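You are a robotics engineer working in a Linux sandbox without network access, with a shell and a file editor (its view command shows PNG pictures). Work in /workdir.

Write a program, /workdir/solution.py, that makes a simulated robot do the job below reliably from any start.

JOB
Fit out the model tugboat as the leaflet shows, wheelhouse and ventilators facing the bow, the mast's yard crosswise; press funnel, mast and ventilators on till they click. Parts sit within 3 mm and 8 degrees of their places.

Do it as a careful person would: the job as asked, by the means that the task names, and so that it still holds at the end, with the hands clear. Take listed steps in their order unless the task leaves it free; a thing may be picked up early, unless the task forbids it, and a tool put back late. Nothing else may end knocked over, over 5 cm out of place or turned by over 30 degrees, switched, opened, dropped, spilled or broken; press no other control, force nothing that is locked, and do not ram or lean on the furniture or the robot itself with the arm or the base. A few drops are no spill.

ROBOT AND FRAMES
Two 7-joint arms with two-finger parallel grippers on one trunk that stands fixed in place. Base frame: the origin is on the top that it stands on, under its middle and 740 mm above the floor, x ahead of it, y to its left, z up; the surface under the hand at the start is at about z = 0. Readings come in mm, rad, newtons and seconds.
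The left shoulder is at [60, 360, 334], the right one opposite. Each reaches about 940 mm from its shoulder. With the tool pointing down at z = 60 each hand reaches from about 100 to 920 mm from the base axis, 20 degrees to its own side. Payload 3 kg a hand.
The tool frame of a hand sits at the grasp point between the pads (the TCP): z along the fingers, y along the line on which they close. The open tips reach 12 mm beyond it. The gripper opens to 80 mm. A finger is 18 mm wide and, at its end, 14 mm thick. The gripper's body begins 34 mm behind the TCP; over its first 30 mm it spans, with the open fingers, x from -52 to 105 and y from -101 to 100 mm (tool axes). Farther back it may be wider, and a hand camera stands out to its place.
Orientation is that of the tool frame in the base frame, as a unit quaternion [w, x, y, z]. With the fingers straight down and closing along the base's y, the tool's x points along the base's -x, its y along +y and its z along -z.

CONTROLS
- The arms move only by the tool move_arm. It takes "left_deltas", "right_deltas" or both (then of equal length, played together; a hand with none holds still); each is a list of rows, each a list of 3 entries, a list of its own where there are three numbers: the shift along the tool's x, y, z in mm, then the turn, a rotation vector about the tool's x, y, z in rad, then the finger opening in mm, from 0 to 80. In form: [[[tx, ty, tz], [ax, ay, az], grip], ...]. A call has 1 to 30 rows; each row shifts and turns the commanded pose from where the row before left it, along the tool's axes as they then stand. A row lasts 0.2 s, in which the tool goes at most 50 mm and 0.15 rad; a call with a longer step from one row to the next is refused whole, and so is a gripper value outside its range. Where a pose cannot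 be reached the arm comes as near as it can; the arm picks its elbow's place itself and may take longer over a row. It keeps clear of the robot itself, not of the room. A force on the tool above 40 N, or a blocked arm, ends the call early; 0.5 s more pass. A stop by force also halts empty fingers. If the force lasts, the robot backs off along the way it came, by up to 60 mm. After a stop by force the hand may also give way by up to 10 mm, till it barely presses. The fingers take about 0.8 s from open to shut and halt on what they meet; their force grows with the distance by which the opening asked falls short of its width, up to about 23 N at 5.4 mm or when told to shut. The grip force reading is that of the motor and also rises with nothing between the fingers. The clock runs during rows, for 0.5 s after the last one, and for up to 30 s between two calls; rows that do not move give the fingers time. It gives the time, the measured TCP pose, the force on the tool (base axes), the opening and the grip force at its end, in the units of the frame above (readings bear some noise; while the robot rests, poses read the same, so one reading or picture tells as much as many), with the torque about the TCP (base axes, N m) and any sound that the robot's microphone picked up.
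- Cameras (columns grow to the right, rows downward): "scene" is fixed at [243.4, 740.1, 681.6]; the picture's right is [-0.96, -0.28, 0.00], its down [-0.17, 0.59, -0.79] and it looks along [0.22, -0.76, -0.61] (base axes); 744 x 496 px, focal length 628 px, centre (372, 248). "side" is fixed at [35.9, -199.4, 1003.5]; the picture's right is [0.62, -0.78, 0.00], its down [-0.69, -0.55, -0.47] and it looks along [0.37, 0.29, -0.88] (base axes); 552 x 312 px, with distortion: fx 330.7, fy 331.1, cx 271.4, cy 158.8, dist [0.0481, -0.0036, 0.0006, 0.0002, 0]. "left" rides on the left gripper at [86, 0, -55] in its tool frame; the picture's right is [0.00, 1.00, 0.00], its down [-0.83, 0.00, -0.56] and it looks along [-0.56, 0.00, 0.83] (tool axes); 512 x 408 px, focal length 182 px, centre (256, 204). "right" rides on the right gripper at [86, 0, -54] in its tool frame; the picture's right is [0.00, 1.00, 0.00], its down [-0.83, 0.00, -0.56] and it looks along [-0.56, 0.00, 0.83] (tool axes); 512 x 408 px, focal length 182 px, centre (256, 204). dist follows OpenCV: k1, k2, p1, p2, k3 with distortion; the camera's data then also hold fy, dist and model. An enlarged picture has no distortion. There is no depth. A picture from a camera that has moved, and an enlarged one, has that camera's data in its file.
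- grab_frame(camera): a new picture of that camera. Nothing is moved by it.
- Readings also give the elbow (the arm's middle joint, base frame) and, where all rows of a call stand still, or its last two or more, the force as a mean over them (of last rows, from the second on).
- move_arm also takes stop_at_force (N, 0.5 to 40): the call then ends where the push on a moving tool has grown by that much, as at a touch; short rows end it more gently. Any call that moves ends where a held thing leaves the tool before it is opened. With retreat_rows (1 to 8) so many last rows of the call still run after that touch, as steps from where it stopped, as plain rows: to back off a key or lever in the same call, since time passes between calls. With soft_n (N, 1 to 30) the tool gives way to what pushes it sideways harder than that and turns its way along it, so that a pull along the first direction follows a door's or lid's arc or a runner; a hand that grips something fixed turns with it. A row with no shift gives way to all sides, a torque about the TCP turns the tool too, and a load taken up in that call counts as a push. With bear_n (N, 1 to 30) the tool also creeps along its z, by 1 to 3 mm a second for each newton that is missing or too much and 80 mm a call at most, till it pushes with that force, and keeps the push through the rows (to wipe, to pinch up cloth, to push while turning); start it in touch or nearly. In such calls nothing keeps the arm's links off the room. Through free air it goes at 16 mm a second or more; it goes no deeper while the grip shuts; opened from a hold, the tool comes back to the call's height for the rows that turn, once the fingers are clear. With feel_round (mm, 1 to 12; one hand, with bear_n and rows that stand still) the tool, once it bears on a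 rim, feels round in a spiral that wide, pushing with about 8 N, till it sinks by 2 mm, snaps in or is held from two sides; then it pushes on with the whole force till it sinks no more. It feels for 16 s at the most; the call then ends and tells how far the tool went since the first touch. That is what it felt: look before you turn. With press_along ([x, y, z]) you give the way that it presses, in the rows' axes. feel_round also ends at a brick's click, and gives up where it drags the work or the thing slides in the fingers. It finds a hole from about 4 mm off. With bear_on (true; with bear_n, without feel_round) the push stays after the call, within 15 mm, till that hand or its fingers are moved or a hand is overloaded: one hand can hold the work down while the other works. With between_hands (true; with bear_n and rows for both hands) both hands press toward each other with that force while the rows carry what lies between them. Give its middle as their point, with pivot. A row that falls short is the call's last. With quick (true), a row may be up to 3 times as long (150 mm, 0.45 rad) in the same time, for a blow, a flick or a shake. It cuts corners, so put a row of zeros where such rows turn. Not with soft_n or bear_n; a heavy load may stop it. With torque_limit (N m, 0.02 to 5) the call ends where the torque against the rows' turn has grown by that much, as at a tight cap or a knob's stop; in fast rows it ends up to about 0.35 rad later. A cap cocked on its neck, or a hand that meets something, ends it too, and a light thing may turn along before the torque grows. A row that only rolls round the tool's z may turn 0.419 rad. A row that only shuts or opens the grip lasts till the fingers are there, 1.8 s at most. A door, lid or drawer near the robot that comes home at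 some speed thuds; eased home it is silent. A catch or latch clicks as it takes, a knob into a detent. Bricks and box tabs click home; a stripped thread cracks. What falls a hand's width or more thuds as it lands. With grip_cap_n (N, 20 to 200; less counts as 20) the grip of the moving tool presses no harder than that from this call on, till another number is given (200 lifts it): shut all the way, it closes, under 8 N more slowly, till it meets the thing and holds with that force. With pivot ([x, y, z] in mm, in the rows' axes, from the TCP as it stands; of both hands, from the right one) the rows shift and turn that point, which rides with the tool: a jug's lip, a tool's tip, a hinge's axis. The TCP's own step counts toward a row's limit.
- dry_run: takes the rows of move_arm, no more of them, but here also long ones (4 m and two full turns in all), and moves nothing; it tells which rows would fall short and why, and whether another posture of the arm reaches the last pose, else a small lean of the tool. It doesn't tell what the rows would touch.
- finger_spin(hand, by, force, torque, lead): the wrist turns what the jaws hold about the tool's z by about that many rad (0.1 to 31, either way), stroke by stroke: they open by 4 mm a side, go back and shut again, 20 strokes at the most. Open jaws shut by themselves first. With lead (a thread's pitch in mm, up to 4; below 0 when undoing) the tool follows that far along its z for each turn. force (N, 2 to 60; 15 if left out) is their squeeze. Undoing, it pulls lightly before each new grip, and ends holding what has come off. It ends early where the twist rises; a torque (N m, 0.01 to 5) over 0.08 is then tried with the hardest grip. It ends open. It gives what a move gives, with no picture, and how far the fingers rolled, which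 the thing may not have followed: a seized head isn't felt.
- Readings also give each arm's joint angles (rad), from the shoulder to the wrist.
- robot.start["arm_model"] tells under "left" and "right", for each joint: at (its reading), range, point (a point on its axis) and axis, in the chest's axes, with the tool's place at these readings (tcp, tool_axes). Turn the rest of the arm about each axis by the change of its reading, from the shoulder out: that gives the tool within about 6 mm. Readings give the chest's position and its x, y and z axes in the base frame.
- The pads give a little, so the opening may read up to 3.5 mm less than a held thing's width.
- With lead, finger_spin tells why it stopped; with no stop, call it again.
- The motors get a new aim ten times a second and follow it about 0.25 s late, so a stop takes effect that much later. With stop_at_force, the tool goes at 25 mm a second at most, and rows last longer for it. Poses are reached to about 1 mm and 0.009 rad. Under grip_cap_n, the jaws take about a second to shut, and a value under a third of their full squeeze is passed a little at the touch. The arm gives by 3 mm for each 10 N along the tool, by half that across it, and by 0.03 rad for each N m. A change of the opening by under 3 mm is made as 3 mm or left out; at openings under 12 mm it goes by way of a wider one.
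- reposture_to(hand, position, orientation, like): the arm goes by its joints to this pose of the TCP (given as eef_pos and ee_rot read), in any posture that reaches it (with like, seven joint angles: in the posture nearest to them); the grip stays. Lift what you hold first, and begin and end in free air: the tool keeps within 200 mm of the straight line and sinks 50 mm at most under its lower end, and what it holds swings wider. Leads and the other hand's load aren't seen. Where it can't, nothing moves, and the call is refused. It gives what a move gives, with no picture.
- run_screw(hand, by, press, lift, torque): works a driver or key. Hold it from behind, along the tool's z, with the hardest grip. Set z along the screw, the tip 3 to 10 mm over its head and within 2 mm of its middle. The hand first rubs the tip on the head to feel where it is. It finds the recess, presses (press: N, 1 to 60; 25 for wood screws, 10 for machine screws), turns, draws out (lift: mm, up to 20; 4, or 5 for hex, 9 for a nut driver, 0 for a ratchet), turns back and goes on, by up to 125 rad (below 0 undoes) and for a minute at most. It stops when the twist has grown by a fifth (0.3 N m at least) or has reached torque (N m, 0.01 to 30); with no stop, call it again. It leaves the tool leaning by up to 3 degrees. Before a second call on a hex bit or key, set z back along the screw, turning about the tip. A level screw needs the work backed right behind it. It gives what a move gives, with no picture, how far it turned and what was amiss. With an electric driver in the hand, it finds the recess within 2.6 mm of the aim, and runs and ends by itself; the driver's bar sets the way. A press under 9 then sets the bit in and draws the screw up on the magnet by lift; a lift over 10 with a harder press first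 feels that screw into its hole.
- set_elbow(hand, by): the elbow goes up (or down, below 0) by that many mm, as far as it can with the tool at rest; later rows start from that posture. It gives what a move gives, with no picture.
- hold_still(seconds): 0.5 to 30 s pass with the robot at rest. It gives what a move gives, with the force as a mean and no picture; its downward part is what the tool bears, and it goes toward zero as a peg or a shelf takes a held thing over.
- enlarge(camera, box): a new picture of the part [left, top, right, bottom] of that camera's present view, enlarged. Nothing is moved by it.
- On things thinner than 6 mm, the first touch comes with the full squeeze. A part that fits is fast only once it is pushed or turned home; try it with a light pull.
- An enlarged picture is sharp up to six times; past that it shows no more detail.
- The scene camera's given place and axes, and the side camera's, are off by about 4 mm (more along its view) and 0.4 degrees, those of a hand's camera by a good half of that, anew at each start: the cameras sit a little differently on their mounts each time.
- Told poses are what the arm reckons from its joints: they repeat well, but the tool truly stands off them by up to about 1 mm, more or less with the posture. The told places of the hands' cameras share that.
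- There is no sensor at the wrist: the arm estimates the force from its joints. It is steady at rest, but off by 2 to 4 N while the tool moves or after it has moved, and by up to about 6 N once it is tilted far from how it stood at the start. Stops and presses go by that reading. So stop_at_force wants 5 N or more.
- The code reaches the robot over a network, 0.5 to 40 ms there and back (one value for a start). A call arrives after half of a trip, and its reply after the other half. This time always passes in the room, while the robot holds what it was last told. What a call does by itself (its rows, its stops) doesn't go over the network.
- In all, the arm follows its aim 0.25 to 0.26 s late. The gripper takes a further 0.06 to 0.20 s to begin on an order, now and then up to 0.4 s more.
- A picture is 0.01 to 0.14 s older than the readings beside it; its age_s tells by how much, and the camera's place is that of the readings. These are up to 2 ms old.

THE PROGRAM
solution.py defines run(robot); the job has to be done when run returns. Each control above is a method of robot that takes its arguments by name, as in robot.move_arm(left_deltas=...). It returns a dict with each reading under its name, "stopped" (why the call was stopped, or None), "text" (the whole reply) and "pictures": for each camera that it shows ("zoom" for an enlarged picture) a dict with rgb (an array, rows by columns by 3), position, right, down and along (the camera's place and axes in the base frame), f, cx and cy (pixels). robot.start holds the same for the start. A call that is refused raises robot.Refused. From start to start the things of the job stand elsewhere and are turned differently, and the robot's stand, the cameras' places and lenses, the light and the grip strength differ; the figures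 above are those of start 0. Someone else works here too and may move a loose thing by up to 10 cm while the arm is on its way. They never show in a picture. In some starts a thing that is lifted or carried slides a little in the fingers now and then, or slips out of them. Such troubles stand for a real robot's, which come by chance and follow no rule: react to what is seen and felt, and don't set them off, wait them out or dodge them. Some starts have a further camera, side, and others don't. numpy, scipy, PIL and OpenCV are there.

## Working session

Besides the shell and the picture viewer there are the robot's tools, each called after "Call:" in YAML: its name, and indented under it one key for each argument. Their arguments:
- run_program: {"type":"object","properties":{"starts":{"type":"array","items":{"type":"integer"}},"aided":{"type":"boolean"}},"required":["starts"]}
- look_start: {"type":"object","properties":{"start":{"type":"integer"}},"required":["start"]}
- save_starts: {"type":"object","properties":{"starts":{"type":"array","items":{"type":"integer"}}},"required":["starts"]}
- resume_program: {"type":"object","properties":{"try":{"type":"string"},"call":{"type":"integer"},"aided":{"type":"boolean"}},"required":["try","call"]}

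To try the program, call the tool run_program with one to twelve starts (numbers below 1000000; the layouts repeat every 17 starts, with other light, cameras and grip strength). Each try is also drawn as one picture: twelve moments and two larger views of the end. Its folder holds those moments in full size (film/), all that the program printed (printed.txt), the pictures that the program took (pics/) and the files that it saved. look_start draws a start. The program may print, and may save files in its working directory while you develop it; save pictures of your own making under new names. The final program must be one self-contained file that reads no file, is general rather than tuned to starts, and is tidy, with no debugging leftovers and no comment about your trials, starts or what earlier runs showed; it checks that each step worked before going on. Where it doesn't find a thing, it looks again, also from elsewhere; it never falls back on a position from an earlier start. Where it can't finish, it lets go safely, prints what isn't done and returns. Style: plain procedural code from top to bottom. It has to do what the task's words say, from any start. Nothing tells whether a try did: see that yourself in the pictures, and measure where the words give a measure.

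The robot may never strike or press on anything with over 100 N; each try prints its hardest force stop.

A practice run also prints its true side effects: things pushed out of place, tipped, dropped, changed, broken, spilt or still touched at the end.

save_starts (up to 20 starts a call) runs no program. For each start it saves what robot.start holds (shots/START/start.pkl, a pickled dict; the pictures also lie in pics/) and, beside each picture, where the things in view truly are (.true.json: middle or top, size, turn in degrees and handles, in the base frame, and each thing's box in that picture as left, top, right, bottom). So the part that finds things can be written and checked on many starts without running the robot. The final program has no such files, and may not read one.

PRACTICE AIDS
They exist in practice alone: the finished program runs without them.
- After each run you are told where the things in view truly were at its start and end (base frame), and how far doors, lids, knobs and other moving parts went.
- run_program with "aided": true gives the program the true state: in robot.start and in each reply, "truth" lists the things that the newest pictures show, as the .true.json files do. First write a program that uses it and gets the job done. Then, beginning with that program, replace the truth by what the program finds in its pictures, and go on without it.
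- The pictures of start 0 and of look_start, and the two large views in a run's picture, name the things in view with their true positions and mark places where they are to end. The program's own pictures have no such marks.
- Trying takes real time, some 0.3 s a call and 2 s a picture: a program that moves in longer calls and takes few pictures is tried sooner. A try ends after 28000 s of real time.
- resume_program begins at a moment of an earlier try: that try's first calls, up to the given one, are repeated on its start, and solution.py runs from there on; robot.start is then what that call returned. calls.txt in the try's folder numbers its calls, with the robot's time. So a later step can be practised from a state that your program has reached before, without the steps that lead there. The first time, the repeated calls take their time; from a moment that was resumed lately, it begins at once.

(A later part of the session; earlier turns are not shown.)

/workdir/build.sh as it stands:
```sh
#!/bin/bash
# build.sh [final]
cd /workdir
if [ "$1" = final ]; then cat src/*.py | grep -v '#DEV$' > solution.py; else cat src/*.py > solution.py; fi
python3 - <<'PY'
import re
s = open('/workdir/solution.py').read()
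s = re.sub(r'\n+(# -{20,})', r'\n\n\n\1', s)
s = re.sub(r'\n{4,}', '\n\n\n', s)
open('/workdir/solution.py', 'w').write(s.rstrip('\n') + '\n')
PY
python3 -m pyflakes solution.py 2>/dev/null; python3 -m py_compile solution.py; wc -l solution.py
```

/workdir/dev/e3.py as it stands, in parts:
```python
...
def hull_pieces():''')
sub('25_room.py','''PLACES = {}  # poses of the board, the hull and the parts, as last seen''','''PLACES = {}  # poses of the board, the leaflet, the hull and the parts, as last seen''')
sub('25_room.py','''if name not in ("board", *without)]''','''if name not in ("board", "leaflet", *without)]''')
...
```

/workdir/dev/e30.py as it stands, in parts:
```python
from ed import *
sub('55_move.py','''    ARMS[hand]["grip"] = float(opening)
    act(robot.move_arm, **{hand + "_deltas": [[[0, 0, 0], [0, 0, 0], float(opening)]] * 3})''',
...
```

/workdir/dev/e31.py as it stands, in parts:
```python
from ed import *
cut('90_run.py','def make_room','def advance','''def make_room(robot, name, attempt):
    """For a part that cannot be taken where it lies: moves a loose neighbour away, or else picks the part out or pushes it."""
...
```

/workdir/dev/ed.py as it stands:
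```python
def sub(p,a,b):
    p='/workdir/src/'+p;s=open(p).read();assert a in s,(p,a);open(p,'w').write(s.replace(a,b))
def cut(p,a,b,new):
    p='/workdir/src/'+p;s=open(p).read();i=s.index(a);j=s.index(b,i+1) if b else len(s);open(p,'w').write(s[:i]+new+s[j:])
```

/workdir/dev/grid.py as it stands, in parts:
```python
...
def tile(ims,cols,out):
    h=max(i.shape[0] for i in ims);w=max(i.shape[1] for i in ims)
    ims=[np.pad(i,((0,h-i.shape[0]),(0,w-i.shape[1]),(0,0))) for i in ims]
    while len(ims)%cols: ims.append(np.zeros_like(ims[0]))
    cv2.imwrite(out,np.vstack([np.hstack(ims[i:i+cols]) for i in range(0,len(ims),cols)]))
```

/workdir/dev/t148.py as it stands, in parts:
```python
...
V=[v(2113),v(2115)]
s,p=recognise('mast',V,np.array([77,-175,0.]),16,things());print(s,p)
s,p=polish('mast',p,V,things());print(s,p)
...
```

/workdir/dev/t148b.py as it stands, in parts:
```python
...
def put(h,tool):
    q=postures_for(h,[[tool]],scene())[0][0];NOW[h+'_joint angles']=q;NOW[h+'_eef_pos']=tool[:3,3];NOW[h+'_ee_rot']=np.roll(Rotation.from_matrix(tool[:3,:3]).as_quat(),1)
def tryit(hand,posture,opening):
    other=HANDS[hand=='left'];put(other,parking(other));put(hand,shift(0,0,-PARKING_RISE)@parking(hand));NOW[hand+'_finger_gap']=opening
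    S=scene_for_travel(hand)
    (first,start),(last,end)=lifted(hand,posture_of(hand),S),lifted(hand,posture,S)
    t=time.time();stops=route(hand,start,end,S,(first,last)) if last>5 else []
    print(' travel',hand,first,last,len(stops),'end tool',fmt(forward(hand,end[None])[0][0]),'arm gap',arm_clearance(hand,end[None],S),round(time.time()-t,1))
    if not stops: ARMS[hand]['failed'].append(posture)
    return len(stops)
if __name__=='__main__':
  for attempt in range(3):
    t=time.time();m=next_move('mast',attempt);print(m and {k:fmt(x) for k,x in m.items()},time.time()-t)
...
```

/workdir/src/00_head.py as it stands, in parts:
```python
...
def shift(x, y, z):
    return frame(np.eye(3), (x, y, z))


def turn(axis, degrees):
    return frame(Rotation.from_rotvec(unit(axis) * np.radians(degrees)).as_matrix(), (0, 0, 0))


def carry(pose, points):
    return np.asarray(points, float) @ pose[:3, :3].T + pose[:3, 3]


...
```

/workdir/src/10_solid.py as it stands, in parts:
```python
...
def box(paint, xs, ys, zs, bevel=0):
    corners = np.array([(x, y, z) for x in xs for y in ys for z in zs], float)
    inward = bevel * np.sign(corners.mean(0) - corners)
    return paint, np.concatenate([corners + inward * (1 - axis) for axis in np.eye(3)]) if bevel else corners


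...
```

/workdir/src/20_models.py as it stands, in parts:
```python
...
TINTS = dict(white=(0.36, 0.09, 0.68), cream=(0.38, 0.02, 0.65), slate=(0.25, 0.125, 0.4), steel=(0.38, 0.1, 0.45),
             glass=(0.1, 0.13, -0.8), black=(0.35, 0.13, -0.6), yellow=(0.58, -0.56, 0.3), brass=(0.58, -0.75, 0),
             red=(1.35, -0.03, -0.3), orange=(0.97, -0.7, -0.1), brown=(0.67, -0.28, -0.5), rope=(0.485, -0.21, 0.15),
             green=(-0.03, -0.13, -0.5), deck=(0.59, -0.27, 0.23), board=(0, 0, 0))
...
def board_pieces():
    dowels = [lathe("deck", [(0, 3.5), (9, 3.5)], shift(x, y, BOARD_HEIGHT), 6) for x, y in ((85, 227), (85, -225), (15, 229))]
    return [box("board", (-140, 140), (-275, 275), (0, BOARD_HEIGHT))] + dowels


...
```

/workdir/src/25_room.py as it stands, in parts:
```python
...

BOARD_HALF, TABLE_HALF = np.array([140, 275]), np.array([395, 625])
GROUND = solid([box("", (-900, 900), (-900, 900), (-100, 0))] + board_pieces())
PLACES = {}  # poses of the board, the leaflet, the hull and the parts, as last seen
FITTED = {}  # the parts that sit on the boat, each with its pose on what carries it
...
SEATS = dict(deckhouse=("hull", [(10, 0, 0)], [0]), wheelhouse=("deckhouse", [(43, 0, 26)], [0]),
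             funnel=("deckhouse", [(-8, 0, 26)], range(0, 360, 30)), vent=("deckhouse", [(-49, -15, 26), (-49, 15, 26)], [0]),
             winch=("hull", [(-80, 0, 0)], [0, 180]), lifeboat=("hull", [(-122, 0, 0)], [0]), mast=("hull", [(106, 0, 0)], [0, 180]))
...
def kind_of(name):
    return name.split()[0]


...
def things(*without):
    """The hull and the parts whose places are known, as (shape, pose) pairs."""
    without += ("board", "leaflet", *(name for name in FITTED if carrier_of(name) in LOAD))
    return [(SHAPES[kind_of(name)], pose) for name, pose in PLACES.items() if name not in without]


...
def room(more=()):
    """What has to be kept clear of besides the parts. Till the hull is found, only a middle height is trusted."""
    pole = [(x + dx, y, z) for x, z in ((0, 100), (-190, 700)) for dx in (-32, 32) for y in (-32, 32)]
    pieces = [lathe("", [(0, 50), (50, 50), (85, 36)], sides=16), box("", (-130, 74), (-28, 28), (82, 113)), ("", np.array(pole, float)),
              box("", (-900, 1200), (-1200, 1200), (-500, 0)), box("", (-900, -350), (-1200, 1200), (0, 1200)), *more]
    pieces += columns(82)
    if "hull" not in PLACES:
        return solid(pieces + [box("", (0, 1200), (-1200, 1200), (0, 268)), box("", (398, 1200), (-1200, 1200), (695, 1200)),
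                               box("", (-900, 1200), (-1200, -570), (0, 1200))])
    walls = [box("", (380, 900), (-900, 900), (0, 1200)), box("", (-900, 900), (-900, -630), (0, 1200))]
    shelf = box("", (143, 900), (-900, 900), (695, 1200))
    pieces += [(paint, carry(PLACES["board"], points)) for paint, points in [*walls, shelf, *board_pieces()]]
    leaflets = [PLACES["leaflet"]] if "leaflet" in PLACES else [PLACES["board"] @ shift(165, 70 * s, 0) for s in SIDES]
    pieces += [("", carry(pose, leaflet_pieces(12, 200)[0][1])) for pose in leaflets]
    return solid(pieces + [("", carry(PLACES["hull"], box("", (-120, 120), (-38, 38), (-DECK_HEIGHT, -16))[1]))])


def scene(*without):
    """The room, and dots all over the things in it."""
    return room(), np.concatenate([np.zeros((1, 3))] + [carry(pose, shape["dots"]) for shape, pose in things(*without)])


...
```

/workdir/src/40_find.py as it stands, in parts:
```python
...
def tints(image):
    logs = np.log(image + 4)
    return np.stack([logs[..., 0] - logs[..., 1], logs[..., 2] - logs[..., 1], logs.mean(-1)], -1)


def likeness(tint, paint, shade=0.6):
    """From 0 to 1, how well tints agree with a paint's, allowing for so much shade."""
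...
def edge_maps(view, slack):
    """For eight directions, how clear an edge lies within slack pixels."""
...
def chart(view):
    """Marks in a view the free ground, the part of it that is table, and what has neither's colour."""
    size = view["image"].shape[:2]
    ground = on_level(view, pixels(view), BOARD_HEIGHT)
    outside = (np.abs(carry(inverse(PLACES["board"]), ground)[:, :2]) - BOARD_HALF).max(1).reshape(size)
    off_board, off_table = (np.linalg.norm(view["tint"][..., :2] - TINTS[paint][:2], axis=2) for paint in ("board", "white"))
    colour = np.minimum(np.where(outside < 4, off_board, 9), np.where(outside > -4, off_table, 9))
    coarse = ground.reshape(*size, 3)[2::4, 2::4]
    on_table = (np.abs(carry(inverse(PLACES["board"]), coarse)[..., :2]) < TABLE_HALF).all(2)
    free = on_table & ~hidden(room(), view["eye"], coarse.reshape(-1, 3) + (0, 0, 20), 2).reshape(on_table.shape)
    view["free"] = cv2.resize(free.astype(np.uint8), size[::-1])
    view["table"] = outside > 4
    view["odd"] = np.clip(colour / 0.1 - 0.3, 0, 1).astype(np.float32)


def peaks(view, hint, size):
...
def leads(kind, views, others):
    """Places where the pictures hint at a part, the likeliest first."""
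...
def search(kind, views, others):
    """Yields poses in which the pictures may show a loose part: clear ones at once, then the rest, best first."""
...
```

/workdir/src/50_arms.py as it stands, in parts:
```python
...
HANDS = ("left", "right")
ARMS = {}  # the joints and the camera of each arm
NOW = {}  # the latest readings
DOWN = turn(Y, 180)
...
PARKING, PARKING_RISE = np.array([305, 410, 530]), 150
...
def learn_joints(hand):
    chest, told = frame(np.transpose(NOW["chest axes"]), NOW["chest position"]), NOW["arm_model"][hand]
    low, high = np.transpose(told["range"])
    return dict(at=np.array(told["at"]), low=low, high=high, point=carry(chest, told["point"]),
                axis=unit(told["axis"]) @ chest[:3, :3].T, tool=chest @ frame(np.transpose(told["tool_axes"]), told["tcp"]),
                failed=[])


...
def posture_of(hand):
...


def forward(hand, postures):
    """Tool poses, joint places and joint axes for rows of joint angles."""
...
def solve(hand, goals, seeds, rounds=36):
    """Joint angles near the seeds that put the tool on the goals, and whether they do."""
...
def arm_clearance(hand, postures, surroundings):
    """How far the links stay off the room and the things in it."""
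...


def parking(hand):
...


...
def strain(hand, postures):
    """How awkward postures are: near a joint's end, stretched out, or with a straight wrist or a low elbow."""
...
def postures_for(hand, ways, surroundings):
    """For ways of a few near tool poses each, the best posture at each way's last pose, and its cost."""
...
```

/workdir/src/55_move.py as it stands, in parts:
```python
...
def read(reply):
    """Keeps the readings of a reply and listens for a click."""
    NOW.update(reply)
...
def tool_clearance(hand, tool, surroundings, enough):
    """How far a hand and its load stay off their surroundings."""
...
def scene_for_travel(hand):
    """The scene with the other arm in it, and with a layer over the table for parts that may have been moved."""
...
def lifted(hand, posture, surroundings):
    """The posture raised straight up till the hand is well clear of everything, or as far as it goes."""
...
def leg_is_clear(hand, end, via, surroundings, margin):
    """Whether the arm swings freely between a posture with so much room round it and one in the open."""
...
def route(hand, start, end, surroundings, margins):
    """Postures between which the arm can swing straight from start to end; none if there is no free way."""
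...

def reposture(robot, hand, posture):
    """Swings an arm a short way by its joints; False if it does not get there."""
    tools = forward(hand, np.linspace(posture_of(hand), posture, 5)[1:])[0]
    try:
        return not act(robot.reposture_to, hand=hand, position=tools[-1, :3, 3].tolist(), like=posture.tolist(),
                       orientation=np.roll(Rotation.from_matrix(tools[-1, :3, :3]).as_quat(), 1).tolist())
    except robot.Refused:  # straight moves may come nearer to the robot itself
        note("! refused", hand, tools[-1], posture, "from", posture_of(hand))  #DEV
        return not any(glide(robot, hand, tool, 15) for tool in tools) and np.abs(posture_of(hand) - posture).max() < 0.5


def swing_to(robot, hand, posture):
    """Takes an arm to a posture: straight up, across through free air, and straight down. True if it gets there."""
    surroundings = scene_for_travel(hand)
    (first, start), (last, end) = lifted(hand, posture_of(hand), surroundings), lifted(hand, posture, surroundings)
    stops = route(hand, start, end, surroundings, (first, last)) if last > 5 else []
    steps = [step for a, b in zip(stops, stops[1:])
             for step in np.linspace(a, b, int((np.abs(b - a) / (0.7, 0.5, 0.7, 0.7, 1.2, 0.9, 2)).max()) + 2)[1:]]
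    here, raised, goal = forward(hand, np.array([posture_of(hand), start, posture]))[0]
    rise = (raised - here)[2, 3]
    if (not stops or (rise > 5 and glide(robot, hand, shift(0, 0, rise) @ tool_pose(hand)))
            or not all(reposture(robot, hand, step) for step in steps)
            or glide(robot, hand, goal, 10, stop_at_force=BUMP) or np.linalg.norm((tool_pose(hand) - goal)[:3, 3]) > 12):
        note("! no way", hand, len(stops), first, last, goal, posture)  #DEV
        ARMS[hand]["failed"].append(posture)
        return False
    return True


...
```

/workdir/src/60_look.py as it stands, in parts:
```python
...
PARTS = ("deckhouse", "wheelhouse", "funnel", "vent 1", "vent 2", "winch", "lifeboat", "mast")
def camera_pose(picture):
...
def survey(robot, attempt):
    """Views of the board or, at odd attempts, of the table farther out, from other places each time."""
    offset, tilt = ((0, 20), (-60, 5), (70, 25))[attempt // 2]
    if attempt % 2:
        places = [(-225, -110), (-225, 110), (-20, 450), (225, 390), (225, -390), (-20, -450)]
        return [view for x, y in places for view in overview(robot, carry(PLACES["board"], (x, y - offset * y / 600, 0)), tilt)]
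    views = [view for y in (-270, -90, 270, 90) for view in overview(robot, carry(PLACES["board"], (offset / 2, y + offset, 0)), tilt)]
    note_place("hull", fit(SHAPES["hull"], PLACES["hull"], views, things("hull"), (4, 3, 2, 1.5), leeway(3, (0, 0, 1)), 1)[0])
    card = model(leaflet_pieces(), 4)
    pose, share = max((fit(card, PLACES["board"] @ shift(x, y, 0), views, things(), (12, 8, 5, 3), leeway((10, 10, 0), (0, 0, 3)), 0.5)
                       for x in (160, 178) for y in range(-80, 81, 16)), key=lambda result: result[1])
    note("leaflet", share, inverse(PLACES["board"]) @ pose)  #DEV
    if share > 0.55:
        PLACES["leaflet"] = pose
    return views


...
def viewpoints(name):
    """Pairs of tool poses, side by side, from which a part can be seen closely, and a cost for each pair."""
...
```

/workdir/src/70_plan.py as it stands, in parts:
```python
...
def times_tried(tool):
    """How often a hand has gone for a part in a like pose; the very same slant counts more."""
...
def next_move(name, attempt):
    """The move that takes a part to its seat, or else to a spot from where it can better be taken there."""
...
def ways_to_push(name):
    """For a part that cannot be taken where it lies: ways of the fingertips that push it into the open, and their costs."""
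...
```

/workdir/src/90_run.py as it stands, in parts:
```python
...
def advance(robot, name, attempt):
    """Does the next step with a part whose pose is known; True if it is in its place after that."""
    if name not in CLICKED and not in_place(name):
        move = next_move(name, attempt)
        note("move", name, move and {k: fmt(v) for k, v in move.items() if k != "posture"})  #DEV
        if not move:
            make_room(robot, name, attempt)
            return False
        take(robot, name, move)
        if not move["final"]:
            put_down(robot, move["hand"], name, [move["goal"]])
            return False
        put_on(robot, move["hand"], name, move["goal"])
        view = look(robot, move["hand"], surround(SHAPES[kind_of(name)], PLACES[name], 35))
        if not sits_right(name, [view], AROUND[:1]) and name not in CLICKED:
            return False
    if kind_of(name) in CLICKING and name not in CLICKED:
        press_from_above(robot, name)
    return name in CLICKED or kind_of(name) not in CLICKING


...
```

```bash
cd /workdir/dev; export OMP_NUM_THREADS=1 OPENBLAS_NUM_THREADS=1; sed -i 's/np.array(\[77,-175,0.\]),16/np.array([62,-155,0.]),25/' t148.py; python3 t148.py | tail -8; sed -i 's/range(3)/range(2)/' t148b.py; time python3 t148b.py
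```

```text
0.736592992556555 [[   0.27    0.68    0.68   34.2 ]
 [   0.21    0.65   -0.73 -128.76]
 [  -0.94    0.34    0.03    7.91]
 [   0.      0.      0.      1.  ]]
0.737079183335724 [[   0.27    0.68    0.68   34.21]
 [   0.21    0.65   -0.73 -128.77]
 [  -0.94    0.34    0.03    7.9 ]
 [   0.      0.      0.      1.  ]]
{'cost': '11.01', 'grasp': '[-5.5 2.0 33.2|128.8 -22.5 104.8]', 'width': '12.50', 'opening': '26.50', 'goal': '[310.0 97.0 76.0|-0.0 -0.0 -90.0]', 'hand': 'left', 'posture': '[ 0.62  0.64  0.89  2.19 -0.58  0.75 -2.05]', 'final': 'True'} 19.74409055709839
[56.7 -153.0 14.8|-160.9 70.1 14.1]
 travel left 35 16.612555686994455 0 end tool [65.0 -161.9 98.7|-160.9 70.1 14.1] arm gap [11.72] 15.2
{'cost': '19.00', 'grasp': '[-5.5 2.0 33.2|128.8 -22.5 104.8]', 'width': '12.50', 'opening': '26.50', 'goal': '[310.0 97.0 76.0|-0.0 -0.0 -90.0]', 'hand': 'left', 'posture': '[ 0.62  0.64  0.89  2.19 -0.58  0.75 -2.05]', 'final': 'True'} 18.053359270095825
[56.7 -153.0 14.8|-160.9 70.1 14.1]
 travel left 35 16.612555686994455 3 end tool [65.0 -161.9 98.7|-160.9 70.1 14.1] arm gap [11.72] 6.6
real	1m1.382s
user	1m0.415s
sys	0m0.110s
```

```bash
cd /workdir/dev; export OMP_NUM_THREADS=1 OPENBLAS_NUM_THREADS=1; cat ed.py; cp -r ../src src_v2; python3 - <<'E'
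import json,glob,cv2,numpy as np
for f in sorted(glob.glob('/workdir/runs/02[69]_start*/pics/000_side.png')):
    d=json.load(open(f[:-4]+'.json'));im=cv2.imread(f)[...,::-1].astype(float)
    R=np.array([d['right'],d['down'],d['along']]).T
    m=(im[...,0]>1.9*im[...,2])&(im[...,1]>1.5*im[...,2])&(im[...,1]>0.66*im[...,0])&(im[...,0]>70)
    v,u=np.nonzero(m)
    K=np.array([[d['f'],0,d['cx']],[0,d.get('fy',d['f']),d['cy']],[0,0,1]])
    p=cv2.undistortPoints(np.c_[u,v].astype(np.float32)[:,None],K,np.array(d.get('dist',[0]*5),float))[:,0]
    r=np.c_[p,np.ones(len(p))]@R.T;P=d['position']+r*((20-d['position'][2])/r[:,2:])
    P=P[(P[:,1]>620)&(P[:,0]>0)&(P[:,0]<700)]
    if len(P)>20: print(f.split('/')[3],len(P),np.percentile(P[:,:2],[2,50,98],axis=0).round().tolist())
E
```

```text
def sub(p,a,b):
    p='/workdir/src/'+p;s=open(p).read();assert a in s,(p,a);open(p,'w').write(s.replace(a,b))
def cut(p,a,b,new):
    p='/workdir/src/'+p;s=open(p).read();i=s.index(a);j=s.index(b,i+1) if b else len(s);open(p,'w').write(s[:i]+new+s[j:])
026_start120 35 [[45.0, 691.0], [50.0, 702.0], [55.0, 728.0]]
026_start122 182 [[293.0, 888.0], [313.0, 918.0], [349.0, 943.0]]
026_start131 64 [[253.0, 904.0], [289.0, 976.0], [303.0, 1010.0]]
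026_start134 852 [[203.0, 881.0], [256.0, 951.0], [332.0, 1011.0]]
029_start139 165 [[272.0, 871.0], [296.0, 893.0], [333.0, 912.0]]
029_start142 434 [[24.0, 885.0], [339.0, 984.0], [398.0, 1280.0]]
029_start144 1123 [[144.0, 812.0], [202.0, 861.0], [268.0, 933.0]]
029_start146 2069 [[182.0, 819.0], [304.0, 935.0], [427.0, 1047.0]]
029_start148 148 [[46.0, 981.0], [201.0, 1129.0], [227.0, 1167.0]]
```

```bash
cd /workdir/dev; export OMP_NUM_THREADS=1 OPENBLAS_NUM_THREADS=1; grep -n "TINTS\b" ../src/*.py | cut -c1-200; sed -n 1,40p ../src/40_find.py; python3 - <<'E'
from lib import *
from PIL import Image
import glob
for f in sorted(glob.glob('/workdir/runs/029_start*/pics/000_left.png')):
    im=cv2.GaussianBlur(np.array(Image.open(f).convert('RGB')).astype(np.float32),(0,0),1);t=tints(im)
    g=np.median(t[t[...,0]<-0.15],axis=0) if (t[...,0]<-0.15).any() else 0
    print(f.split('/')[3],np.median((t-g)[20:100,490:].reshape(-1,t.shape[2]),0).round(2),(t[...,0]<-0.15).mean().round(2), np.median(t[20:100,490:].reshape(-1,t.shape[2]),0).round(2))
E
```

```text
../src/20_models.py:4:TINTS = dict(white=(0.36, 0.09, 0.68), cream=(0.38, 0.02, 0.65), slate=(0.25, 0.125, 0.4), steel=(0.38, 0.1, 0.45),
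../src/20_models.py:8:PAINTS = list(TINTS)
../src/40_find.py:48:    spread = 0.01 + 0.042 * shade + 0.2 * np.linalg.norm(np.float32(paint)[..., :2] - np.float32(TINTS["white"][:2]), axis=-1)
../src/40_find.py:87:    paints = np.array([likeness(view["tint"], tint) for tint in TINTS.values()])
../src/40_find.py:114:            np.add.at(marks, paint, likeness(seen, np.array(list(TINTS.values()))[paint], 1.3))
../src/40_find.py:205:    off_board, off_table = (np.linalg.norm(view["tint"][..., :2] - TINTS[paint][:2], axis=2) for paint in ("board", "white"))
../src/40_find.py:235:            found += peaks(view, free * view["odd"] * likeness(view["tint"], TINTS[paint]), size)
../src/60_look.py:82:    board, length = outline_of(view, likeness(view["tint"], TINTS["board"]) > 0.3, BOARD_HEIGHT)
../src/60_look.py:88:    hull, length = outline_of(view, (likeness(view["tint"], TINTS["deck"]) > 0.3) & over.all(1).reshape(view["image"].shape[:2]), DECK_HEIGHT)
# ---------------------------------------------------------------- finding parts in pictures

def bulk(kind):
    """The point of a part round which most of it lies."""
    return np.median(SHAPES[kind]["skin"], 0) * (1, 1, 0.75)


def resting(kind, down):
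    """The pose in which a part lies on the plane z = 0, its bulk over the origin, with that side down."""
    shape = SHAPES[kind]
    faces = ConvexHull(shape["corners"] - shape["middle"]).equations
    face = faces[(faces[:, :3] @ unit(down) / -faces[:, 3]).argmax()]
    pose = shift(0, 0, -face[3]) @ swing(face[:3], -Z) @ shift(*-shape["middle"])
    return shift(*-carry(pose, bulk(kind))[:2], 0) @ pose


ALL_SIDES = (-Z, X, -X, Y, -Y, Z)
RESTS = {kind: [resting(kind, down) for down in downs] for kind, downs in dict(
    deckhouse=ALL_SIDES, wheelhouse=ALL_SIDES, winch=(-Z, X, Y, Z), lifeboat=(-Z, X, -X, Z), funnel=(-Z, X, Z),
    vent=(X, -X, Y, -Y, Y - X, -Y - X, -Z), mast=(X,)).items()}
LIES = dict(RESTS, mast=[RESTS["mast"][0] @ turn(Y, slope) for slope in (0, -4.5, -9, 4.5)])  # a mast may bridge the board's edge

# The paints that give a part away and the size of their patches, for the plainest parts first.
SIGNS = dict(deckhouse=dict(slate=18, white=14), funnel=dict(yellow=9), wheelhouse=dict(brass=2, brown=8, white=12),
             lifeboat=dict(cream=8, orange=5), winch=dict(rope=6, green=8), mast=dict(brown=5), vent=dict(white=6, red=4))


def pixels(view):
    height, width = view["image"].shape[:2]
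    return np.mgrid[:height, :width][::-1].reshape(2, -1).T


def on_level(view, spots, z):
    """The points at height z that pixels show."""
    rays = np.c_[(np.reshape(spots, (-1, 2)) - view["centre"]) / view["f"], np.ones(np.size(spots) // 2)]
    rays = rays @ view["to_camera"][:3, :3]
    return view["eye"] + rays * ((z - view["eye"][2]) / np.minimum(rays[:, 2], -0.01))[:, None]


def tints(image):
029_start139 [0.23 0.21 0.14] 0.08 [-0.05 -0.05  4.43]
029_start140 [0.23 0.18 0.28] 0.06 [-0.03 -0.06  4.49]
029_start142 [0.24 0.21 0.31] 0.04 [ 0.07 -0.1   4.71]
029_start143 [0.22 0.2  0.04] 0.04 [-0.08  0.    4.5 ]
029_start144 [0.22 0.19 0.16] 0.06 [-0.07 -0.02  4.46]
029_start145 [ 0.24  0.2  -0.2 ] 0.07 [-0.07 -0.04  4.3 ]
029_start146 [0.23 0.18 0.37] 0.04 [-0.1   0.    4.65]
029_start147 [0.23 0.2  0.31] 0.09 [-0.06  0.    4.75]
029_start148 [0.23 0.21 0.14] 0.02 [-0.07  0.01  4.65]
029_start149 [0.23 0.19 0.27] 0.06 [-0.05 -0.01  4.82]
029_start150 [0.23 0.2  0.23] 0.05 [-0.06 -0.02  4.65]
029_start151 [0.21 0.19 0.16] 0.06 [-0.04  0.    4.58]
```

```bash
cd /workdir/dev; export OMP_NUM_THREADS=1 OPENBLAS_NUM_THREADS=1; python3 - <<'E'
from ed import *
sub('25_room.py','BOARD_HALF, TABLE_HALF = np.array([140, 275]), np.array([395, 625])\n',
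'''BOARD_HALF, TABLE_HALF = np.array([140, 275]), np.array([395, 625])
SIDE_TOP, SIDE_TINT = 190, (0.23, 0.2)  # how far the top that adjoins the table on the left is bare, and its colour
''')
sub('25_room.py','''    shelf = box("", (143, 900), (-900, 900), (695, 1200))
    pieces += [(paint, carry(PLACES["board"], points)) for paint, points in [*walls, shelf, *board_pieces()]]
''','''    shelf = box("", (143, 900), (-900, 900), (695, 1200))
    clutter = box("", (-400, 400), (TABLE_HALF[1] + SIDE_TOP + 30, 1500), (0, 200))
    pieces += [(paint, carry(PLACES["board"], points)) for paint, points in [*walls, shelf, clutter, *board_pieces()]]
''')
cut('40_find.py','''    outside = (np.abs(carry(inverse(PLACES["board"]), ground)''','''    free = on_table & ''','''    local = carry(inverse(PLACES["board"]), ground)[:, :2].reshape(*size, 2)
    outside = (np.abs(local) - BOARD_HALF).max(2)
    grounds = ((TINTS["board"], outside < 4), (TINTS["white"], outside > -4), (SIDE_TINT, local[..., 1] > TABLE_HALF[1] - 25))
    colour = np.min([np.where(there, np.linalg.norm(view["tint"][..., :2] - tint[:2], axis=2), 9) for tint, there in grounds], 0)
    coarse = ground.reshape(*size, 3)[2::4, 2::4]
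    on_table = ((local > -TABLE_HALF) & (local < TABLE_HALF + (0, SIDE_TOP))).all(2)[2::4, 2::4]
''')
sub('60_look.py','places = [(-225, -110), (-225, 110), (-20, 450), (225, 390), (225, -390), (-20, -450)]',
 'places = [(-225, -110), (-225, 110), (-20, 450), (-60, 670), (190, 620), (225, 390), (225, -390), (-20, -450)]')
sub('55_move.py','''def reposture(robot, hand, posture):''','''def way_out(hand, posture, surroundings, margin):
    """The roomiest posture that an arm can swing to from a cramped one, with the tool higher and farther from the robot."""
    steps = np.array([shift(ahead, aside, rise) for ahead in (40, 80, 130) for aside in (0, 50, -50) for rise in (20, 70, 130)])
    postures, reached = solve(hand, steps @ forward(hand, posture[None])[0], np.tile(posture, (len(steps), 1)), 14)
    free = np.array([posture] + [out for out in postures[reached & np.isfinite(strain(hand, postures))]
                                 if leg_is_clear(hand, posture, out, surroundings, margin)])
    margins = np.array([tool_clearance(hand, tool, surroundings, 35) for tool in forward(hand, free)[0]])
    best = (margins + np.minimum(arm_clearance(hand, free, surroundings), 35)).argmax()
    return free[best], margins[best]


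def detour(hand, start, end, surroundings, margins):
    """A route that first leads out of the cramped places round its ends."""
    outs, rooms = zip(*(way_out(hand, posture, surroundings, margin) for posture, margin in zip((start, end), margins)))
    stops = route(hand, *outs, surroundings, rooms)
    return stops and [start, *stops, end]


def reposture(robot, hand, posture):''')
sub('55_move.py','''    stops = route(hand, start, end, surroundings, (first, last)) if last > 5 else []
    steps = [step for a, b in zip(stops, stops[1:])
''','''    trip = (hand, start, end, surroundings, (first, last))
    stops = (route(*trip) or detour(*trip)) if last > 5 else []
    steps = [step for a, b in zip(stops, stops[1:]) if (a != b).any()
''')
sub('90_run.py','''        if not move:
            make_room''','''        if not move or (times_tried(PLACES[name] @ move["grasp"]) > 4 and attempt % 3):
            make_room''')
E
cat > t148c.py <<'E'
from t148b import *
def tryit2(hand,posture,opening,back=False):
    other=HANDS[hand=='left'];put(other,parking(other));put(hand,shift(0,0,-PARKING_RISE)@parking(hand));NOW[hand+'_finger_gap']=opening
    S=scene_for_travel(hand)
    (first,start),(last,end)=lifted(hand,posture_of(hand),S),lifted(hand,posture,S)
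    for k in range(3):
        t=time.time();stops=detour(hand,start,end,S,(first,last))
        print(' detour',hand,first,last,len(stops),[fmt(forward(hand,s[None])[0][0]) for s in stops],[arm_clearance(hand,s[None],S).round() for s in stops],round(time.time()-t,1))
if __name__=='__main__':
    tryit2('left',np.array([0.62,0.64,0.89,2.19,-0.58,0.75,-2.05]),26.5)
    t=time.time();ways,costs=ways_to_push('mast');print(len(ways),time.time()-t)
    if len(ways):
        for h in HANDS:
            q,c=postures_for(h,ways,scene());k=(c+costs).argmin();print(h,np.isfinite(c).sum(),c[k],costs[k],[fmt(w) for w in ways[k]])
            if np.isfinite(c[k]): tryit(h,q[k],0)
E
time python3 t148c.py
```

```text
 detour left 35 17.239981572292805 5 ['[305.0 410.0 380.0|0.0 180.0 -0.0]', '[305.0 410.0 380.0|0.0 180.0 -0.0]', '[214.7 68.0 402.3|135.6 96.7 60.1]', '[106.4 -113.7 105.5|-161.3 70.0 13.7]', '[66.4 -163.7 85.5|-161.3 70.0 13.7]'] [array([31.]), array([31.]), array([39.]), array([61.]), array([12.])] 7.1
 detour left 35 17.239981572292805 5 ['[305.0 410.0 380.0|0.0 180.0 -0.0]', '[305.0 410.0 380.0|0.0 180.0 -0.0]', '[268.7 136.5 259.0|-156.1 -69.9 -7.3]', '[106.4 -113.7 105.5|-161.3 70.0 13.7]', '[66.4 -163.7 85.5|-161.3 70.0 13.7]'] [array([31.]), array([31.]), array([41.]), array([61.]), array([12.])] 5.8
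 detour left 35 17.239981572292805 5 ['[305.0 410.0 380.0|0.0 180.0 -0.0]', '[305.0 410.0 380.0|0.0 180.0 -0.0]', '[252.9 54.2 225.5|-138.5 -88.8 -45.6]', '[106.4 -113.7 105.5|-161.3 70.0 13.7]', '[66.4 -163.7 85.5|-161.3 70.0 13.7]'] [array([31.]), array([31.]), array([64.]), array([61.]), array([12.])] 5.3
204 43.44741344451904
left 74 1.6464639747185952 8.692155709053232 ['[111.7 -196.3 21.0|127.3 127.3 -0.0]', '[120.0 -165.3 21.0|127.3 127.3 -0.0]', '[120.0 -165.3 91.0|127.3 127.3 -0.0]']
 travel left 35 35 3 end tool [120.0 -165.3 106.0|-127.3 -127.3 0.0] arm gap [42.41] 0.2
right 25 1.3744654268514955 10.933474215561857 ['[105.4 -175.9 22.1|69.7 -120.7 28.1]', '[133.1 -191.9 22.1|69.7 -120.7 28.1]', '[157.4 -149.8 72.4|69.7 -120.7 28.1]']
 travel right 35 35 2 end tool [157.4 -149.8 132.4|69.7 -120.7 28.1] arm gap [60.75] 0.1
real	1m7.175s
user	1m4.804s
sys	0m0.354s
```

```bash
cd /workdir/dev; export OMP_NUM_THREADS=1 OPENBLAS_NUM_THREADS=1; cat > t149.py <<'E'
from lib import *
import json,time,glob
from PIL import Image
NOW.update(pickle.load(open('/workdir/shots/13/start.pkl','rb')))
for h in HANDS: ARMS[h]=dict(learn_joints(h),grip=80)
T={}
for f in glob.glob('/workdir/shots/13/pics/*.true.json'):
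    d=json.load(open(f))
    for t in (d if isinstance(d,list) else d.get('things',d)): T[t['name']]=t
bx,by,_=T['green project board']['centre'];hx,hy,_=T['tugboat hull']['centre'];lx,ly,_=T['tugboat leaflet']['centre']
print(bx,by)
PLACES['board']=shift(bx,by,0);PLACES['hull']=shift(hx,hy,76)@turn(Z,90);PLACES['leaflet']=shift(lx-96,ly,0)
for n in PARTS[:2]:
    c,p,_=SEATS[kind_of(n)];FITTED[n]=shift(*p[0]);PLACES[n]=PLACES[c]@FITTED[n]
G=[]
def v(n):
    d=json.load(open(f'/workdir/runs/029_start149/pics/{n}_zoom.json'));im=np.array(Image.open(f'/workdir/runs/029_start149/pics/{n}_zoom.png').convert('RGB'))
    cam=camera_pose(d);image=cv2.GaussianBlur(im.astype(np.float32),(0,0),1);t=tints(image)
    if not G: G.append(np.median(t[t[...,0]<-0.15],axis=0))
    return dict(n=n,to_camera=inverse(cam),eye=cam[:3,3],f=d['f'],centre=np.array([d['cx'],d['cy']])-.5,size=np.array([512,408]),hands=[],image=image,tint=t-G[0])
v('050');V=[v(n) for n in (1183,1184,1185,1189,1190,1191)]
for kind in ('vent','deckhouse','mast','lifeboat','funnel'):
    print(kind,[fmt(p) for p in leads(kind,V,things())])
p=next(search('funnel',V,things()));print(fmt(p))
PLACES['funnel']=p
t=time.time();ways,costs=viewpoints('funnel');print(len(ways),np.isfinite(postures_for('left',ways,scene())[1]).sum())
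m=next_move('funnel',0);print(m and {k:fmt(x) for k,x in m.items()},time.time()-t)
for off,tilt in ((0, 20), (-60, 5), (70, 25)):
  for x,y in ((-60, 670), (190, 620)):
    place=carry(PLACES["board"], (x, y - off * y / 600, 0))
    ways = [[shift(*place) @ turn(Z, heading) @ shift(42, 0, 310) @ turn(Y, tilt) @ DOWN] for heading in (0, 60, -60, 120, -120)]
    print(place,postures_for('left',ways,scene())[1].round(1))
E
time python3 t149.py
```

```text
355.0 -9.0
vent ['[457.23 676.87   0.  ]', '[493.01 645.8    0.  ]', '[443.34 701.11   0.  ]', '[496.69 277.4    0.  ]', '[471.65 668.16   0.  ]', '[474.37 275.73   0.  ]', '[708.96 611.92   0.  ]', '[437.67 282.19   0.  ]', '[459.75 280.33   0.  ]', '[462.57 632.14   0.  ]', '[282.19 621.68   0.  ]', '[174.37 626.48   0.  ]', '[207.46 622.23   0.  ]', '[235.28 622.34   0.  ]', '[482.7  290.59   0.  ]', '[712.25 593.28   0.  ]', '[709.04 257.19   0.  ]', '[256.39 288.14   0.  ]']
deckhouse ['[445.59 675.24   0.  ]', '[493.01 645.8    0.  ]', '[443.34 701.11   0.  ]', '[496.69 277.4    0.  ]', '[471.65 668.16   0.  ]', '[474.37 275.73   0.  ]', '[708.96 611.92   0.  ]', '[437.67 282.19   0.  ]', '[459.75 280.33   0.  ]', '[462.57 632.14   0.  ]', '[282.19 621.68   0.  ]', '[174.37 626.48   0.  ]', '[207.46 622.23   0.  ]', '[235.28 622.34   0.  ]', '[482.7  290.59   0.  ]', '[712.25 593.28   0.  ]', '[709.04 257.19   0.  ]']
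mast ['[283.79 278.42   0.  ]', '[447.88 671.52   0.  ]', '[484.07 648.61   0.  ]', '[467.72 660.1    0.  ]', '[300.74 281.01   0.  ]', '[471.21 276.6    0.  ]', '[490.3  277.33   0.  ]', '[452.64 277.96   0.  ]']
lifeboat ['[488.86 664.48   0.  ]', '[464.38 676.35   0.  ]', '[476.2  275.22   0.  ]', '[457.55 657.34   0.  ]', '[285.94 277.66   0.  ]']
funnel ['[477.82 666.18   0.  ]', '[500.83 650.64   0.  ]', '[456.05 680.89   0.  ]', '[454.7  656.75   0.  ]', '[519.41 670.1    0.  ]']
[501.0 659.1 13.0|-111.2 21.4 109.2]
26 24
{'cost': '1.82', 'grasp': '[-3.4 -0.3 38.0|-153.7 -7.0 -88.4]', 'width': '28', 'opening': '42', 'goal': '[410.0 -7.0 102.0|0.0 0.0 120.0]', 'hand': 'left', 'posture': '[-0.75  0.36 -0.04  2.36  1.16  0.56 -2.3 ]', 'final': 'True'} 3.011497974395752
[295. 661.   0.] [0.  0.  0.1 0.1 1.2]
[545. 611.   0.] [inf 0.  0.  0.1 0.1]
[295. 728.   0.] [0.  0.  0.1 0.1 0.1]
[545. 673.   0.] [0.  0.  0.  0.1 0.1]
[295.   582.83   0.  ] [0.  0.  0.3 0.1 inf]
[545.   538.67   0.  ] [inf 0.  0.  0.1 0.1]
real	0m7.971s
user	0m7.519s
sys	0m0.257s
```

```bash
cd /workdir/runs; for d in 029_*; do echo "$d: $(tail -1 $d/calls.txt | cut -d' ' -f1,2) :: $(uniq -c $d/printed.txt | sed 's/^ *//' | tr '\n' ';')"; done; cd ../dev; export OMP_NUM_THREADS=1; python3 - <<'E'
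exec(open('t149.py').read().split("v('050')")[0])
v('050');V=[v(n) for n in (1183,1184,1185,1189,1190,1191,310,311,312)]
for view in V:
    chart(view);free=cv2.erode(view['free'].copy(),np.ones((7,7)))
    a=[(round(s,2),p[:2].round().tolist()) for s,p in peaks(view, free * view["odd"] * likeness(view["tint"], TINTS['white']), 6)]
    edges = [cv2.GaussianBlur(edge * free * view["table"], (0, 0), 9 * view["f"] / view["eye"][2]) for edge in edge_maps(view, 1)]
    b=[(round(s,2),p[:2].round().tolist()) for s,p in peaks(view, 0.35 * np.tanh(23 * np.sort(edges, 0)[:5].mean(0)), 1)]
    print(view['n'],[x for x in a if x[0]>.04],'\n    ',[x for x in b if x[0]>.04])
E
```

```text
029_start139: 687 1041.9 :: 1 lifeboat: it is no longer there;1 The tugboat is fitted out.;
029_start140: 668 1026.3 :: 1 The tugboat is fitted out.;
029_start142: 903 1508.1 :: 1 vent 2: it has slid too far in the fingers;1 vent 2: it is no longer there;1 The tugboat is fitted out.;
029_start143: 729 1080.1 :: 1 mast: it has left the fingers;1 The tugboat is fitted out.;
029_start144: 822 1317.8 :: 1 deckhouse: it has left the fingers;1 vent 2: it has left the fingers;1 The tugboat is fitted out.;
029_start145: 897 1378.2 :: 1 vent 2: it is no longer there;1 The tugboat is fitted out.;
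029_start146: 770 1138.5 :: 2 deckhouse: it has left the fingers;1 funnel: it has left the fingers;1 The tugboat is fitted out.;
029_start147: 699 967.8 :: 1 vent 1: it is no longer there;1 mast: the fingers met something;1 The tugboat is fitted out.;
029_start148: 2011 3572.8 :: 2 vent 2: it has slid too far in the fingers;1 vent 2: it is no longer there;47 mast: the arm does not get there;1 Not done: mast is not in its place;
029_start149: 2275 3456.7 :: 1 vent 1: no arm gets there;1 vent 2: it has left the fingers;7 vent 2: the fingers met something;1 Not done: funnel is not in its place;
029_start150: 576 891.4 :: 1 The tugboat is fitted out.;
029_start151: 1287 2032.1 :: 1 vent 1: it is no longer there;1 winch: the arm does not get there;1 winch: it does not go on;1 winch: it has slid too far in the fingers;1 The tugboat is fitted out.;
355.0 -9.0
1183 [] 
     [(0.35, [446.0, 675.0]), (0.35, [493.0, 646.0]), (0.34, [443.0, 701.0]), (0.32, [472.0, 668.0])]
1184 [] 
     [(0.18, [174.0, 626.0]), (0.15, [186.0, 623.0]), (0.14, [207.0, 622.0]), (0.14, [235.0, 622.0])]
1185 [] 
     [(0.35, [494.0, 646.0]), (0.3, [470.0, 661.0]), (0.22, [463.0, 632.0]), (0.21, [282.0, 622.0])]
1189 [] 
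     [(0.33, [497.0, 277.0]), (0.28, [709.0, 612.0]), (0.27, [438.0, 282.0]), (0.26, [451.0, 281.0])]
1190 [] 
     [(0.33, [495.0, 275.0]), (0.3, [474.0, 276.0]), (0.26, [460.0, 280.0]), (0.13, [483.0, 291.0])]
1191 [] 
     [(0.07, [712.0, 593.0]), (0.07, [709.0, 257.0])]
310 [] 
     [(0.28, [548.0, 369.0]), (0.28, [549.0, 410.0]), (0.17, [218.0, 309.0]), (0.16, [510.0, 33.0])]
311 [(0.07, [203.0, 153.0]), (0.07, [175.0, 211.0]), (0.06, [179.0, 190.0]), (0.06, [194.0, 134.0])] 
     [(0.35, [210.0, 306.0]), (0.3, [194.0, 330.0]), (0.2, [191.0, 308.0]), (0.17, [213.0, 328.0])]
312 [(0.05, [486.0, 231.0]), (0.05, [486.0, 204.0])] 
     [(0.12, [510.0, 111.0]), (0.11, [511.0, 194.0]), (0.08, [479.0, 274.0]), (0.07, [308.0, 274.0])]
```

```bash
cd /workdir/dev; export OMP_NUM_THREADS=1 OPENBLAS_NUM_THREADS=1; python3 - <<'E'
from ed import *
sub('40_find.py','view["table"] = outside > 4','view["table"] = (outside > 4) & (local[..., 1] < TABLE_HALF[1] - 8)')
E
python3 t149.py | head -8; cd ..; ./build.sh final; python3 dev/lint.py | grep -v "unused local"; diff dev/final_v2.py solution.py; cp solution.py dev/final_v3.py
```

```text
355.0 -9.0
vent ['[457.23 676.87   0.  ]', '[496.69 277.4    0.  ]', '[478.57 283.28   0.  ]', '[281.64 279.18   0.  ]', '[437.67 282.19   0.  ]', '[459.75 280.33   0.  ]', '[264.35 286.12   0.  ]', '[298.47 281.78   0.  ]', '[712.25 593.28   0.  ]', '[709.04 257.19   0.  ]', '[183.64 374.65   0.  ]']
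deckhouse ['[496.69 277.4    0.  ]', '[478.57 283.28   0.  ]', '[281.64 279.18   0.  ]', '[437.67 282.19   0.  ]', '[459.75 280.33   0.  ]', '[264.35 286.12   0.  ]', '[298.47 281.78   0.  ]', '[712.25 593.28   0.  ]', '[709.04 257.19   0.  ]', '[183.64 374.65   0.  ]']
mast ['[283.79 278.42   0.  ]', '[447.88 671.52   0.  ]', '[484.07 648.61   0.  ]', '[467.72 660.1    0.  ]', '[300.74 281.01   0.  ]', '[471.21 276.6    0.  ]', '[490.3  277.33   0.  ]', '[452.64 277.96   0.  ]']
lifeboat ['[488.86 664.48   0.  ]', '[464.38 676.35   0.  ]', '[476.2  275.22   0.  ]', '[457.55 657.34   0.  ]', '[285.94 277.66   0.  ]']
funnel ['[477.82 666.18   0.  ]', '[500.83 650.64   0.  ]', '[456.05 680.89   0.  ]', '[454.7  656.75   0.  ]', '[519.41 670.1    0.  ]']
[501.0 659.1 13.0|-111.2 21.4 109.2]
26 24
1943 solution.py
unused {'resting', 'run'}
265a266
> SIDE_TOP, SIDE_TINT = 190, (0.23, 0.2)  # how far the top that adjoins the table on the left is bare, and its colour
333c334,335
<     pieces += [(paint, carry(PLACES["board"], points)) for paint, points in [*walls, shelf, *board_pieces()]]
---
>     clutter = box("", (-400, 400), (TABLE_HALF[1] + SIDE_TOP + 30, 1500), (0, 200))
>     pieces += [(paint, carry(PLACES["board"], points)) for paint, points in [*walls, shelf, clutter, *board_pieces()]]
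686,688c688,691
<     outside = (np.abs(carry(inverse(PLACES["board"]), ground)[:, :2]) - BOARD_HALF).max(1).reshape(size)
<     off_board, off_table = (np.linalg.norm(view["tint"][..., :2] - TINTS[paint][:2], axis=2) for paint in ("board", "white"))
<     colour = np.minimum(np.where(outside < 4, off_board, 9), np.where(outside > -4, off_table, 9))
---
>     local = carry(inverse(PLACES["board"]), ground)[:, :2].reshape(*size, 2)
>     outside = (np.abs(local) - BOARD_HALF).max(2)
>     grounds = ((TINTS["board"], outside < 4), (TINTS["white"], outside > -4), (SIDE_TINT, local[..., 1] > TABLE_HALF[1] - 25))
>     colour = np.min([np.where(there, np.linalg.norm(view["tint"][..., :2] - tint[:2], axis=2), 9) for tint, there in grounds], 0)
690c693
<     on_table = (np.abs(carry(inverse(PLACES["board"]), coarse)[..., :2]) < TABLE_HALF).all(2)
---
>     on_table = ((local > -TABLE_HALF) & (local < TABLE_HALF + (0, SIDE_TOP))).all(2)[2::4, 2::4]
693c696
<     view["table"] = outside > 4
---
>     view["table"] = (outside > 4) & (local[..., 1] < TABLE_HALF[1] - 8)
975a979,996
> def way_out(hand, posture, surroundings, margin):
>     """The roomiest posture that an arm can swing to from a cramped one, with the tool higher and farther from the robot."""
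>     steps = np.array([shift(ahead, aside, rise) for ahead in (40, 80, 130) for aside in (0, 50, -50) for rise in (20, 70, 130)])
>     postures, reached = solve(hand, steps @ forward(hand, posture[None])[0], np.tile(posture, (len(steps), 1)), 14)
>     free = np.array([posture] + [out for out in postures[reached & np.isfinite(strain(hand, postures))]
>                                  if leg_is_clear(hand, posture, out, surroundings, margin)])
>     margins = np.array([tool_clearance(hand, tool, surroundings, 35) for tool in forward(hand, free)[0]])
>     best = (margins + np.minimum(arm_clearance(hand, free, surroundings), 35)).argmax()
>     return free[best], margins[best]
> 
> 
> def detour(hand, start, end, surroundings, margins):
>     """A route that first leads out of the cramped places round its ends."""
>     outs, rooms = zip(*(way_out(hand, posture, surroundings, margin) for posture, margin in zip((start, end), margins)))
>     stops = route(hand, *outs, surroundings, rooms)
>     return stops and [start, *stops, end]
> 
> 
990,991c1011,1013
<     stops = route(hand, start, end, surroundings, (first, last)) if last > 5 else []
<     steps = [step for a, b in zip(stops, stops[1:])
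---
>     trip = (hand, start, end, surroundings, (first, last))
>     stops = (route(*trip) or detour(*trip)) if last > 5 else []
>     steps = [step for a, b in zip(stops, stops[1:]) if (a != b).any()
1157c1179
<         places = [(-225, -110), (-225, 110), (-20, 450), (225, 390), (225, -390), (-20, -450)]
---
>         places = [(-225, -110), (-225, 110), (-20, 450), (-60, 670), (190, 620), (225, 390), (225, -390), (-20, -450)]
1862c1884
<         if not move:
---
>         if not move or (times_tried(PLACES[name] @ move["grasp"]) > 4 and attempt % 3):
```

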